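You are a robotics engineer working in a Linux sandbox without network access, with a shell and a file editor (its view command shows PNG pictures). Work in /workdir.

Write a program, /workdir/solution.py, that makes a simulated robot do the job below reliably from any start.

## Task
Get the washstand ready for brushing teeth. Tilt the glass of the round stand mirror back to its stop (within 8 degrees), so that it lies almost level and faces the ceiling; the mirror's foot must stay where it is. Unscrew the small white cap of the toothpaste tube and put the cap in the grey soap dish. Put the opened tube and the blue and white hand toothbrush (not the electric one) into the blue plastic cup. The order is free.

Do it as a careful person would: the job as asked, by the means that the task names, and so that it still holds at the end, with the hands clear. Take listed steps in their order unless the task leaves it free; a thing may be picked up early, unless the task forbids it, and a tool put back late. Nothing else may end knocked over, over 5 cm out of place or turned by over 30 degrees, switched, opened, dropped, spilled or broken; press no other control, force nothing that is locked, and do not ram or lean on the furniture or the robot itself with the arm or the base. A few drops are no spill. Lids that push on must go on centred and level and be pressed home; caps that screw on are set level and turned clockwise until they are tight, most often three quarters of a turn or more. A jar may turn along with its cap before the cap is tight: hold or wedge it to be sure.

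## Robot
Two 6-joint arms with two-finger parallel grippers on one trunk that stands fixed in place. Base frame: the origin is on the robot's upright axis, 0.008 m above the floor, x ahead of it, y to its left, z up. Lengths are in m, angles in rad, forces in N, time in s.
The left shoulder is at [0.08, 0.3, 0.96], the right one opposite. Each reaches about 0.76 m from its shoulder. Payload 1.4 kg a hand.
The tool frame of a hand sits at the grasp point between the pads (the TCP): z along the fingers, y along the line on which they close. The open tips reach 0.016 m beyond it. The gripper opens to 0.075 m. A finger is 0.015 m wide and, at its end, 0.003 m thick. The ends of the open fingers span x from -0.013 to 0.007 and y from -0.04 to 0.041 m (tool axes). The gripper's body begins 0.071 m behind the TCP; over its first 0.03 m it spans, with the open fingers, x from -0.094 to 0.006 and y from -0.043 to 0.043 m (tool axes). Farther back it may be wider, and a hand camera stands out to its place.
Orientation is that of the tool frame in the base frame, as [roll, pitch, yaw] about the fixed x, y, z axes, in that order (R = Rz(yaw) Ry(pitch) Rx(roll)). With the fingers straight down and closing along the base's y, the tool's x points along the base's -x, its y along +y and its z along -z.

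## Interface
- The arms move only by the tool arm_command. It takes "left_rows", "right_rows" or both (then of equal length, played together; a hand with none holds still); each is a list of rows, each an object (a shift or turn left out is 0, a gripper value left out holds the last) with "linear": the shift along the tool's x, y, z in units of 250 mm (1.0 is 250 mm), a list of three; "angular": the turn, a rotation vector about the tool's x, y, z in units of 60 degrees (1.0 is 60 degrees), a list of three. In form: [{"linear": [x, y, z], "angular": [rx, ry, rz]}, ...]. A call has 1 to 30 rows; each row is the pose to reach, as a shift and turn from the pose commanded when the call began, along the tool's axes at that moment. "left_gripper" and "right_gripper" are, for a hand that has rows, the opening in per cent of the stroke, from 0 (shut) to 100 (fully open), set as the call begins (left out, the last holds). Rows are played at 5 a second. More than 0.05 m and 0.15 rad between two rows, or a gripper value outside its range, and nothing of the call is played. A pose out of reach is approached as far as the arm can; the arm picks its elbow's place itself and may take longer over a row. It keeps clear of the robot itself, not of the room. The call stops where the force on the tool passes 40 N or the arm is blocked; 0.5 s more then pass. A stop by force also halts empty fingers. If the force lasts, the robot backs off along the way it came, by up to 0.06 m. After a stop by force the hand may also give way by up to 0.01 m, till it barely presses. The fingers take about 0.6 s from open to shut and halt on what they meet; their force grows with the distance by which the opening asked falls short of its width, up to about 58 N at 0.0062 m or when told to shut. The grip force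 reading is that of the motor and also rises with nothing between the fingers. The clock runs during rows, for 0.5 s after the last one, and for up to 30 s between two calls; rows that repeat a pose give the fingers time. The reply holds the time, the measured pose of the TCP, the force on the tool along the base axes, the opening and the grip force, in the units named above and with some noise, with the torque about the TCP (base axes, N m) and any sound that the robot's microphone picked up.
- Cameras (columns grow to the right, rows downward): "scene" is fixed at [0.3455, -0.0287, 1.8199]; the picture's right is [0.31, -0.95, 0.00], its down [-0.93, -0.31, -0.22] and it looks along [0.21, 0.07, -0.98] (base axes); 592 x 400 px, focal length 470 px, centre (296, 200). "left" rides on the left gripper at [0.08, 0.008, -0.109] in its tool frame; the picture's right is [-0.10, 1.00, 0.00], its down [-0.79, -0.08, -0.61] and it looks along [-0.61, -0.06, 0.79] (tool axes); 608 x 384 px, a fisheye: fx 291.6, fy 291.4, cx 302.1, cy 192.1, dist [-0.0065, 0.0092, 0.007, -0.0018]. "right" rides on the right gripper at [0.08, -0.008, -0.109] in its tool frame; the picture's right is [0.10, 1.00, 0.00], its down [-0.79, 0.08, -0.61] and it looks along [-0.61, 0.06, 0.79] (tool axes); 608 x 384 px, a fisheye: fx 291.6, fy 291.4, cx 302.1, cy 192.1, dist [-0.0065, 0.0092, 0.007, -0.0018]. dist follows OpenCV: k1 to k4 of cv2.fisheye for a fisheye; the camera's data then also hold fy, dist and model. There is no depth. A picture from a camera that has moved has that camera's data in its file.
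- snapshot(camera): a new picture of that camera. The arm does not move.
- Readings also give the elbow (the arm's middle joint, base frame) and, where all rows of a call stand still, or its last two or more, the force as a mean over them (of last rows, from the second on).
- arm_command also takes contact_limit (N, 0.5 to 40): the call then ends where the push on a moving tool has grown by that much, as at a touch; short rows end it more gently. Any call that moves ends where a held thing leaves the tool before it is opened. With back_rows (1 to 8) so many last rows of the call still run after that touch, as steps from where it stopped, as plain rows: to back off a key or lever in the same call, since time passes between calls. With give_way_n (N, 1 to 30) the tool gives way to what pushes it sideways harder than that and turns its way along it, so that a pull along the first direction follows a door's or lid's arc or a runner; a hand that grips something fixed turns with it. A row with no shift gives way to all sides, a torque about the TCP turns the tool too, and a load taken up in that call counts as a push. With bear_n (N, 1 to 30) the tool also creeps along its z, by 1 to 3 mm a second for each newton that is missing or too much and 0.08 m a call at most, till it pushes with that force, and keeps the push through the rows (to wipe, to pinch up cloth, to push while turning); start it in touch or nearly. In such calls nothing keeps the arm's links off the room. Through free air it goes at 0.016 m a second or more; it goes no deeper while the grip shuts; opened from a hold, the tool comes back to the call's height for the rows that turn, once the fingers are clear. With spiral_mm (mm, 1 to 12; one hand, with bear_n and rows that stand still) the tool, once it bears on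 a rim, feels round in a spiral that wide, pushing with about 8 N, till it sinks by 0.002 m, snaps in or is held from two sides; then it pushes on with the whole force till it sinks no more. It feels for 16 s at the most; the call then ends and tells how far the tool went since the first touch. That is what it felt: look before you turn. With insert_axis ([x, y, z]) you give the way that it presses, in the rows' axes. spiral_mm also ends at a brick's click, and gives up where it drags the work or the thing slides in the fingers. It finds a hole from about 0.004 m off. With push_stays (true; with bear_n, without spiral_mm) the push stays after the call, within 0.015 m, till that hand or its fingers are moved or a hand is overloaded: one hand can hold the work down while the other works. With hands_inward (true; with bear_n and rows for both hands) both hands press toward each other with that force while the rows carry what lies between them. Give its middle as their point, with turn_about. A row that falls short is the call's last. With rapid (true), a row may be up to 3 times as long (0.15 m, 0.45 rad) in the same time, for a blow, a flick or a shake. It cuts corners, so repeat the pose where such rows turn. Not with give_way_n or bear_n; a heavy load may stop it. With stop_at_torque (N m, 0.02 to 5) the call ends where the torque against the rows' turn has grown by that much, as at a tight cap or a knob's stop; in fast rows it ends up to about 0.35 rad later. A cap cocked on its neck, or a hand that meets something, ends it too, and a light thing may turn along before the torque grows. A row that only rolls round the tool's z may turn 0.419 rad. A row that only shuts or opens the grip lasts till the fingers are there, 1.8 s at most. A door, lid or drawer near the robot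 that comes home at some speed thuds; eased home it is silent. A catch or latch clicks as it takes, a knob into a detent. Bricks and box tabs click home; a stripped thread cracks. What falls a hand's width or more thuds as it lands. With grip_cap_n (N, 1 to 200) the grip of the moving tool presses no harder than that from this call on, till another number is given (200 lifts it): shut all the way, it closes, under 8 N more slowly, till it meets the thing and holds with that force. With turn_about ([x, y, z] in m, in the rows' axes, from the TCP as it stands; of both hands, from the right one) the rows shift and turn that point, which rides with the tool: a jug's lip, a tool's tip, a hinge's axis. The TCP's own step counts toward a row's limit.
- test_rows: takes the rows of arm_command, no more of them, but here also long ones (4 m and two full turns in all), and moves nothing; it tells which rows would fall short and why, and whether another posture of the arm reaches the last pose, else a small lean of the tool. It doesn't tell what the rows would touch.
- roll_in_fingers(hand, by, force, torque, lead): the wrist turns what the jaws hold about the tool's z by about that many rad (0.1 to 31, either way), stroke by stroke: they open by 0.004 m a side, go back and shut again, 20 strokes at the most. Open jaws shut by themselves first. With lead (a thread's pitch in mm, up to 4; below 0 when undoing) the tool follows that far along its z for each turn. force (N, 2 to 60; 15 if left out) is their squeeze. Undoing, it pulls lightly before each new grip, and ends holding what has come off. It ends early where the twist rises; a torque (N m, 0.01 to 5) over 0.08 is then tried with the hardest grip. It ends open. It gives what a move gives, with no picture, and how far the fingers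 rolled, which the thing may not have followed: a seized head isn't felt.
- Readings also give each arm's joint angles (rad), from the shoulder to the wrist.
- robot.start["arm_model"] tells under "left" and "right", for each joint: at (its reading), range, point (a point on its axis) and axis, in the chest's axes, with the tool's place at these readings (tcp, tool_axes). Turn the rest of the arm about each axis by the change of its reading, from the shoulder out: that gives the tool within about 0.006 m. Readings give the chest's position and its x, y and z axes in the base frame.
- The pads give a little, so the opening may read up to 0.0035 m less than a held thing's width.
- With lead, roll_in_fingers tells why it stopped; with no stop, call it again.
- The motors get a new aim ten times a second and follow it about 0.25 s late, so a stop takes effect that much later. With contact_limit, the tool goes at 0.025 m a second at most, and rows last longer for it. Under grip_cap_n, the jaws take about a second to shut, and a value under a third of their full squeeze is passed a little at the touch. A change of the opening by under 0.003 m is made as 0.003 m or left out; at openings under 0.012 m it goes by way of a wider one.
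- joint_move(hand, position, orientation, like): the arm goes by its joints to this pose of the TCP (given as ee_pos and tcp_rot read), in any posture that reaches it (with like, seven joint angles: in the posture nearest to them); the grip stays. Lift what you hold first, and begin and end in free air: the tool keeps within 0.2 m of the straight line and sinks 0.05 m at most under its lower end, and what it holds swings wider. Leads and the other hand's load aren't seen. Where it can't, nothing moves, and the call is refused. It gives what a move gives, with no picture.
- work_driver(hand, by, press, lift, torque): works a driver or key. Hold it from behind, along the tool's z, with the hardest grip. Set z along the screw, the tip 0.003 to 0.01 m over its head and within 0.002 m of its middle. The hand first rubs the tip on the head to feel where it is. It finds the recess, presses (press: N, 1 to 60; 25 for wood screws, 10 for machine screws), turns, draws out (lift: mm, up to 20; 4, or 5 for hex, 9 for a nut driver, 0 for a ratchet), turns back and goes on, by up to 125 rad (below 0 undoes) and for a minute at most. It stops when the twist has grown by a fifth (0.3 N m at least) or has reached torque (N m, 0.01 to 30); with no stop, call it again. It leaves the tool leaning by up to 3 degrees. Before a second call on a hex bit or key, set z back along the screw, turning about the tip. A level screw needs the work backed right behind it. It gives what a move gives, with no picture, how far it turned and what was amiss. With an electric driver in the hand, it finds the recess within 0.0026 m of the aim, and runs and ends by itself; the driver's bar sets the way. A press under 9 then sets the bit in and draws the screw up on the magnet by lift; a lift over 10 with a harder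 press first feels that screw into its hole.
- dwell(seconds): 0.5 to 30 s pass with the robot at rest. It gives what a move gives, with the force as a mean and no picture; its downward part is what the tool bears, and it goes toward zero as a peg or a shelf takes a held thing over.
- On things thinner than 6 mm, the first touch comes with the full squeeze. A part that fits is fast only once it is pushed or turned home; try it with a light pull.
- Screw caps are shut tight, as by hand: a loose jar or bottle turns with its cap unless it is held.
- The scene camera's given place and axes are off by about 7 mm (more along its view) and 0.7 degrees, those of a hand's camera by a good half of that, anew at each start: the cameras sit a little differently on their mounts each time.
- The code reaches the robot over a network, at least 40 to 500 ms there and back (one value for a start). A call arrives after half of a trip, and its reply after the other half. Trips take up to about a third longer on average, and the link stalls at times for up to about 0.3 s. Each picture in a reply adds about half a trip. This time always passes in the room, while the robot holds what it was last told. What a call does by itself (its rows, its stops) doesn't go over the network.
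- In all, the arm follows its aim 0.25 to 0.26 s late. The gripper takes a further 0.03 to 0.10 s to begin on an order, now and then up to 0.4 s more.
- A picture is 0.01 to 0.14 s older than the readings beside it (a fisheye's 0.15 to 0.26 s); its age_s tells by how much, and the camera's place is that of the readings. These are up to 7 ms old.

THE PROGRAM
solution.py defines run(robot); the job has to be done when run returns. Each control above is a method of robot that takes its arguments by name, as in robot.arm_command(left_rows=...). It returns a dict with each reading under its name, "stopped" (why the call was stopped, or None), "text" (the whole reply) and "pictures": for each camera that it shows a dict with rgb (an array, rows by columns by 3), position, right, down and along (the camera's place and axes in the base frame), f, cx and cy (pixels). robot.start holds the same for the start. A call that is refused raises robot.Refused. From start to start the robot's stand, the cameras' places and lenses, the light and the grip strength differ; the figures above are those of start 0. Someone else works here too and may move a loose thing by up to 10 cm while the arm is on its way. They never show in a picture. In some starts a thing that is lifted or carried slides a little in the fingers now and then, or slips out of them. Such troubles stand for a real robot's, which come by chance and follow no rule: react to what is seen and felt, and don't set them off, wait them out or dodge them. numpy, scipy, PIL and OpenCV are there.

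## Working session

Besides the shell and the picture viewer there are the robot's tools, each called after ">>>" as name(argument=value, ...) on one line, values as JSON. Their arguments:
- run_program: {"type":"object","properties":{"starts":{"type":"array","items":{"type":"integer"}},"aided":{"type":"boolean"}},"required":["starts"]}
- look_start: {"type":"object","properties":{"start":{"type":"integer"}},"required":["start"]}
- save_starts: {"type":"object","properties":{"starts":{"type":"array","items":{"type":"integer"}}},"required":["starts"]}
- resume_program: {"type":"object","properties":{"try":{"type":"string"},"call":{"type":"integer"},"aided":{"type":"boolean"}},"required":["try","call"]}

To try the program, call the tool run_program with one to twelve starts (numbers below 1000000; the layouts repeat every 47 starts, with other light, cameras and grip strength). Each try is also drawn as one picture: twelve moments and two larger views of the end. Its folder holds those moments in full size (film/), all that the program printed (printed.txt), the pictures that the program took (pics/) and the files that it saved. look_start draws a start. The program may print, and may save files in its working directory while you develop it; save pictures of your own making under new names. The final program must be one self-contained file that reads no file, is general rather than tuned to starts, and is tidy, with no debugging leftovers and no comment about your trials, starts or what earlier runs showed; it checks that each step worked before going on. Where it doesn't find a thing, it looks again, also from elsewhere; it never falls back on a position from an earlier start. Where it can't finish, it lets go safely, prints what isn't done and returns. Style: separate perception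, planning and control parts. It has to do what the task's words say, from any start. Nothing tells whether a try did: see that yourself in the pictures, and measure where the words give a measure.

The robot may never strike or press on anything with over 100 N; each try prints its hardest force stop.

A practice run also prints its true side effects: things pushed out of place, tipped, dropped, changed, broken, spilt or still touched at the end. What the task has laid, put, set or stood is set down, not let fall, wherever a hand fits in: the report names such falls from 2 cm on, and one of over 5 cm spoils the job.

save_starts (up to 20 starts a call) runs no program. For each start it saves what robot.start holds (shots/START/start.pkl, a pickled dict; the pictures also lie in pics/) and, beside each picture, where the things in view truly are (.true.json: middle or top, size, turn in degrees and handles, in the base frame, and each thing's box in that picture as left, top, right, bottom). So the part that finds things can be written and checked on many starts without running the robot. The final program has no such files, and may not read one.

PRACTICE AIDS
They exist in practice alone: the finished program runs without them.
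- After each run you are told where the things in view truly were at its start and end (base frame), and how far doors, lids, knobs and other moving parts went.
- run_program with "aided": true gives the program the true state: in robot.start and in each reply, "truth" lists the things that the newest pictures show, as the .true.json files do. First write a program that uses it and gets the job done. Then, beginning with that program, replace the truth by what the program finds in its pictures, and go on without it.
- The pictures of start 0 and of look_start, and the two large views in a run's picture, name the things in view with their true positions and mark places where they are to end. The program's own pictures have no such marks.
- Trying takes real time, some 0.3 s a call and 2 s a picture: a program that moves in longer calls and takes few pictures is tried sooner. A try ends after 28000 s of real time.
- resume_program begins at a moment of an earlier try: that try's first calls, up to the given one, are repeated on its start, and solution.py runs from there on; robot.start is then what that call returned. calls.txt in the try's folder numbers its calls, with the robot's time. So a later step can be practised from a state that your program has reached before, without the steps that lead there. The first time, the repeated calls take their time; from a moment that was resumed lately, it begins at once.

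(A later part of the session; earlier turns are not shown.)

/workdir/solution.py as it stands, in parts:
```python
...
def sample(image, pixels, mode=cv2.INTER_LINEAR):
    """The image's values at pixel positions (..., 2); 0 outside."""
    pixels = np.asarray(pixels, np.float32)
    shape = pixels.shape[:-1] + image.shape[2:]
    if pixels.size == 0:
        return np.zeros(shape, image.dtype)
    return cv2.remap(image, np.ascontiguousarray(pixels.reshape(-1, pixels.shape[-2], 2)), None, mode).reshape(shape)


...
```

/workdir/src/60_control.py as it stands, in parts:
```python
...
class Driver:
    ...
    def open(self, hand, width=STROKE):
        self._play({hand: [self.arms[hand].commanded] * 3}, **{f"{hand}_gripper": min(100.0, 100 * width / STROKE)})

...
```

View /workdir/pics/z.png

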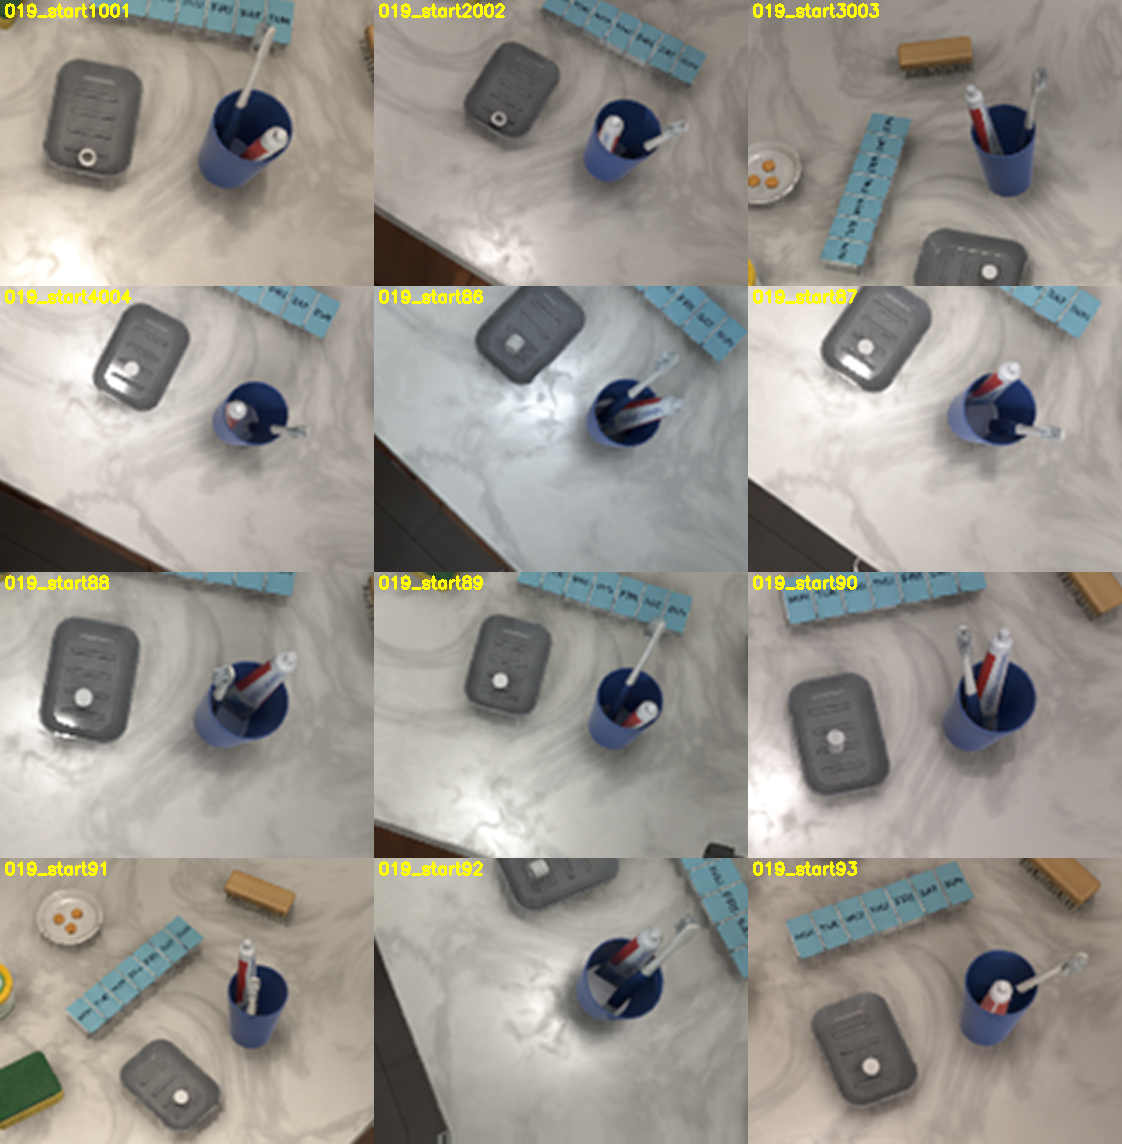

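View /workdir/runs/019_start89/film.png

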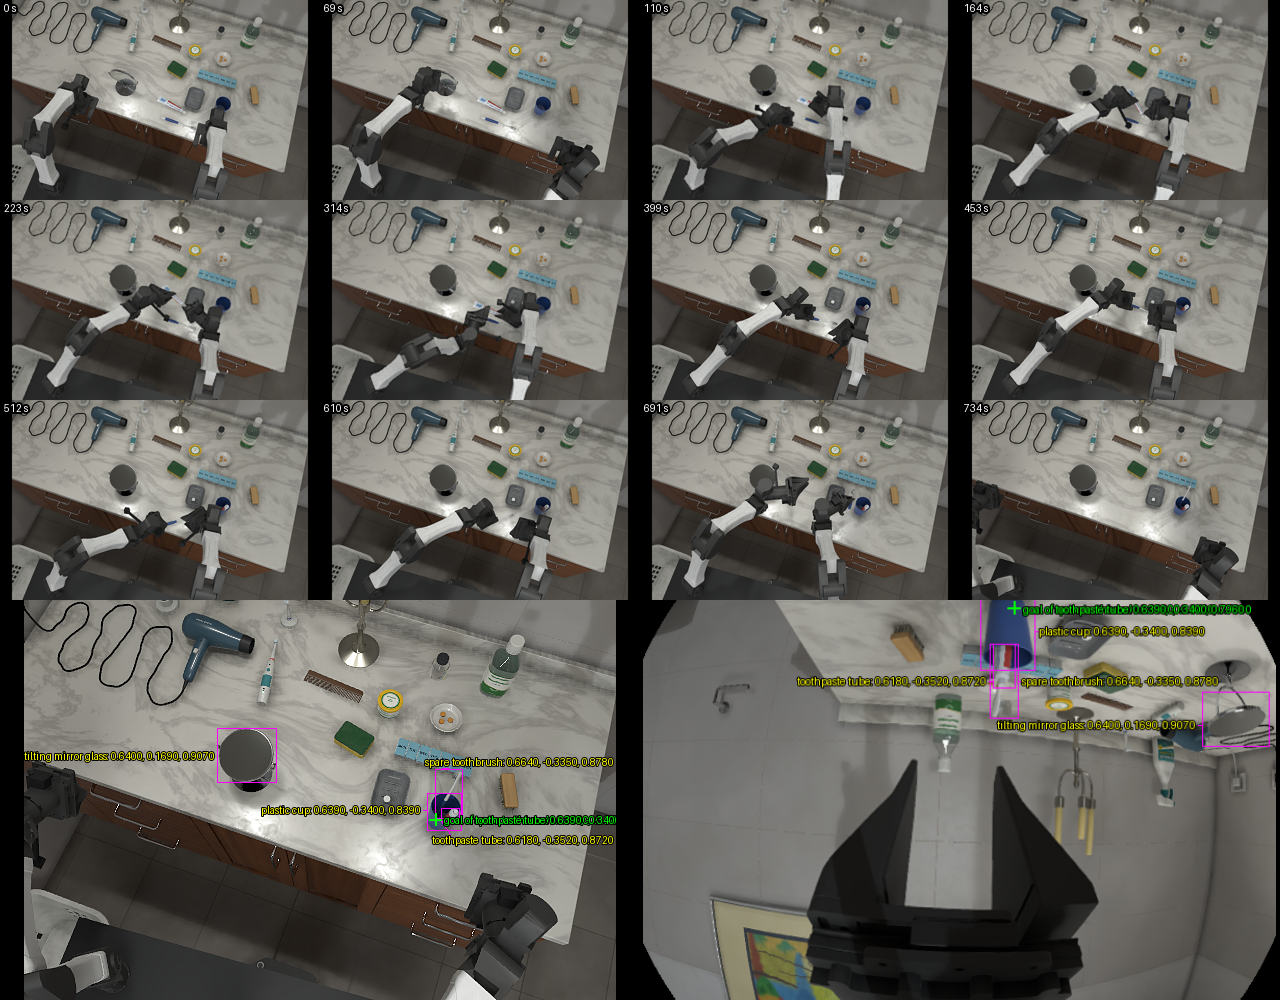

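```bash
cd /workdir && cat > dev/snaps.py <<'E'
import glob,re,cv2,numpy as np
def snaps(d):
    calls=[l.split() for l in open(d+'/calls.txt') if l[0].isdigit()]
    pics=sorted(p for p in glob.glob(d+'/pics/*.png') if '/000_' not in p)
    S=[c for c in calls if c[3]=='snapshot']
    assert len(S)==len(pics),(len(S),len(pics))
    return calls,[(int(c[0]),float(c[1]),p) for c,p in zip(S,pics)]
E
python3 - <<'E'
import sys;sys.path.insert(0,'dev')
from snaps import *
calls,S=snaps('runs/019_start89')
ims=[]
for n,t,p in S:
    if 365<t<660 and 'left' in p:
        im=cv2.imread(p)[0:260,200:400];im=cv2.resize(im,None,fx=1.2,fy=1.2);cv2.putText(im,f'{n} {t} {p[-12:-4]}',(3,15),0,0.5,(0,255,255),1);ims.append(im)
while len(ims)%6: ims.append(0*ims[0])
cv2.imwrite('pics/z.png',np.vstack([np.hstack(ims[i:i+6]) for i in range(0,len(ims),6)]))
E
```

```text
(no output)
```

View /workdir/pics/z.png

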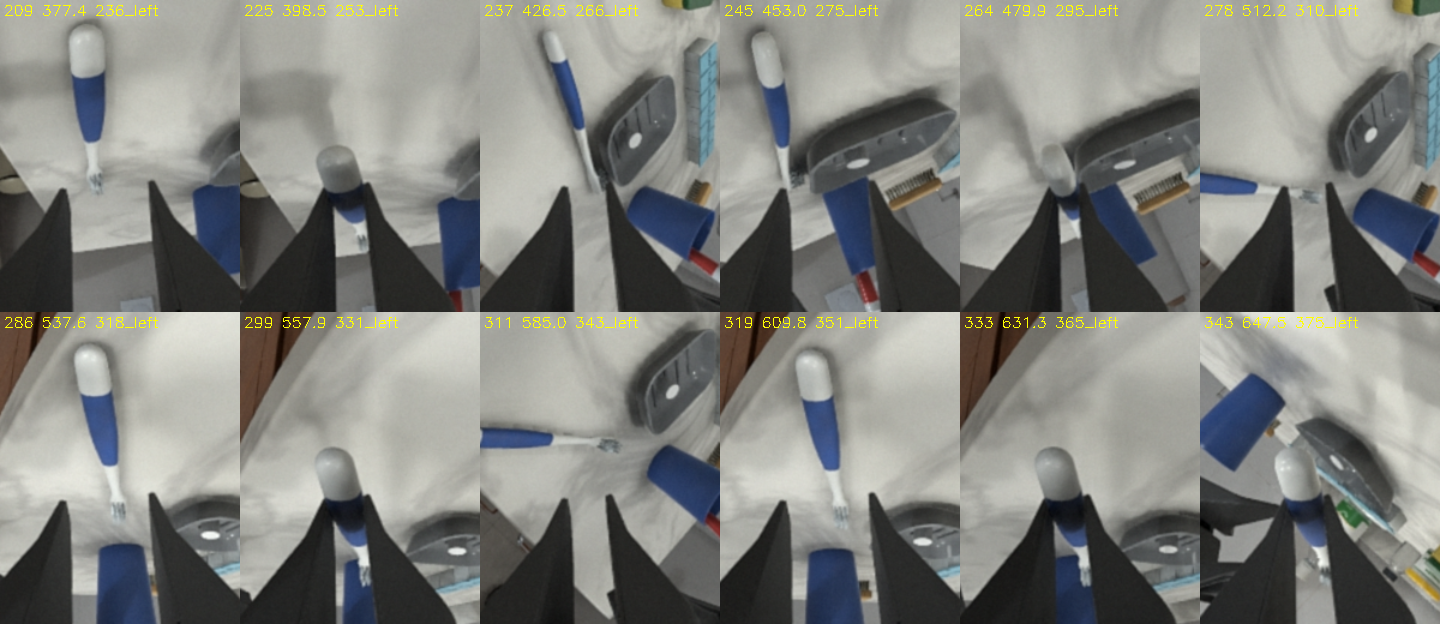

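```bash
cd /workdir && python3 - <<'E'
import sys;sys.path.insert(0,'dev')
from snaps import *
import json
B={'017_start73':[0.524,-0.078,0.784],'017_start75':[0.549,-0.028,0.795],'018_start80':[0.525,-0.049,0.798],'018_start82':[0.525,-0.059,0.793],'019_start86':[0.507,-0.034,0.78],'019_start2002':[0.549,-0.028,0.796],'019_start4004':[0.458,-0.016,0.785]}
def top(p,c):
    j=json.load(open(p[:-4]+'.json'));im=cv2.imread(p)
    g=np.linspace(0.15,-0.15,200);X,Y=np.meshgrid(g[35:165],g,indexing='ij')
    P=np.dstack([X+c[0],Y+c[1],0*X+c[2]])-j['position']
    z=P@j['along'];u=(P@j['right'])/z*j['f']+j['cx'];v=(P@j['down'])/z*j['f']+j['cy']
    o=cv2.remap(im,u.astype('f4'),v.astype('f4'),cv2.INTER_CUBIC);cv2.drawMarker(o,(100,65),(0,0,255),0,8);return o
rows=[]
for d,c in B.items():
    calls,S=snaps('runs/'+d);S=[s for s in S if 'scene' in s[2]]
    k=2 if d.endswith('82') else 0
    pick=[S[0]]+S[-13-k:-7-k]
    ims=[]
    for n,t,p in pick:
        o=top(p,c);cv2.putText(o,f'{d[9:]} {t}',(3,12),0,0.45,(0,120,0),1);ims.append(o)
    rows.append(np.hstack(ims))
cv2.imwrite('pics/z.png',np.vstack(rows))
E
md5sum solution.py runs/01[789]*/solution.py | awk '{print $1}' | uniq -c; grep -n "open(\|truth\|pickle\|print(\|^import\|^from" solution.py
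```

```text
     27 43f7beaa3160e7df6bb2599b44bcf19f
6:import collections
7:import contextlib
8:import functools
10:import cv2
11:import numpy as np
12:from scipy.spatial.transform import Rotation
1275:        """The margin to the arm's full stretch and its joints' limits, both as read and in truth."""
1706:    def open(self, hand, width=STROKE):
1793:        self.driver.open(hand, arm.width + RELEASE)
1925:        self.driver.open(hand, GRASPS[name].opening)
2000:        self.driver.open(taker, GRASPS[kind].opening)
2029:        self.driver.open("left", 0.02)
2065:            self.driver.open("right", GRASPS["tight cap"].opening)
2181:                print(f"Setback: {failure}")
2211:    print("Not done: " + "; ".join(undone) if undone else "The washstand is ready.")
```

View /workdir/pics/z.png

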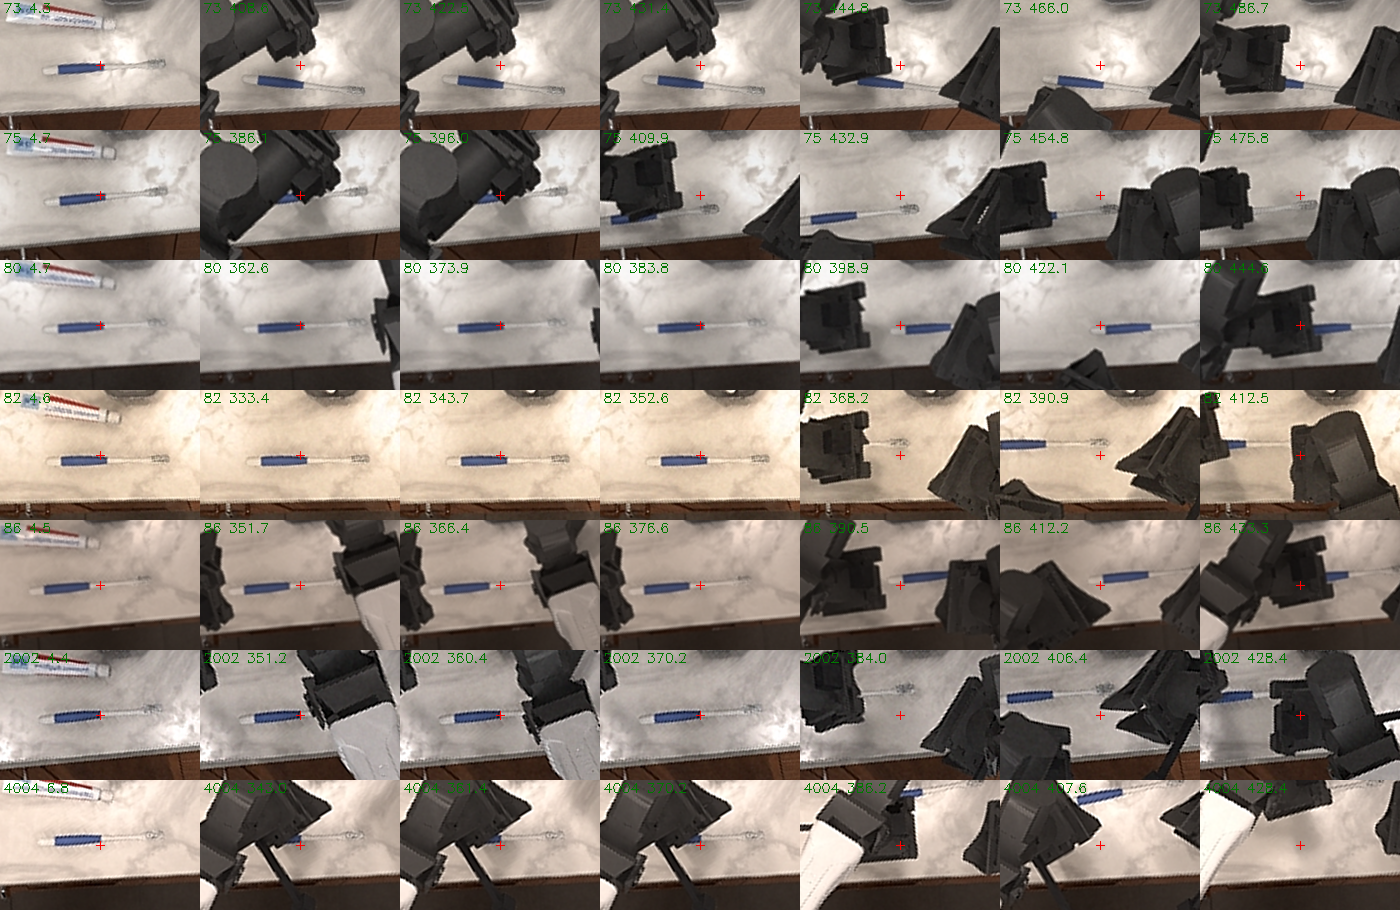

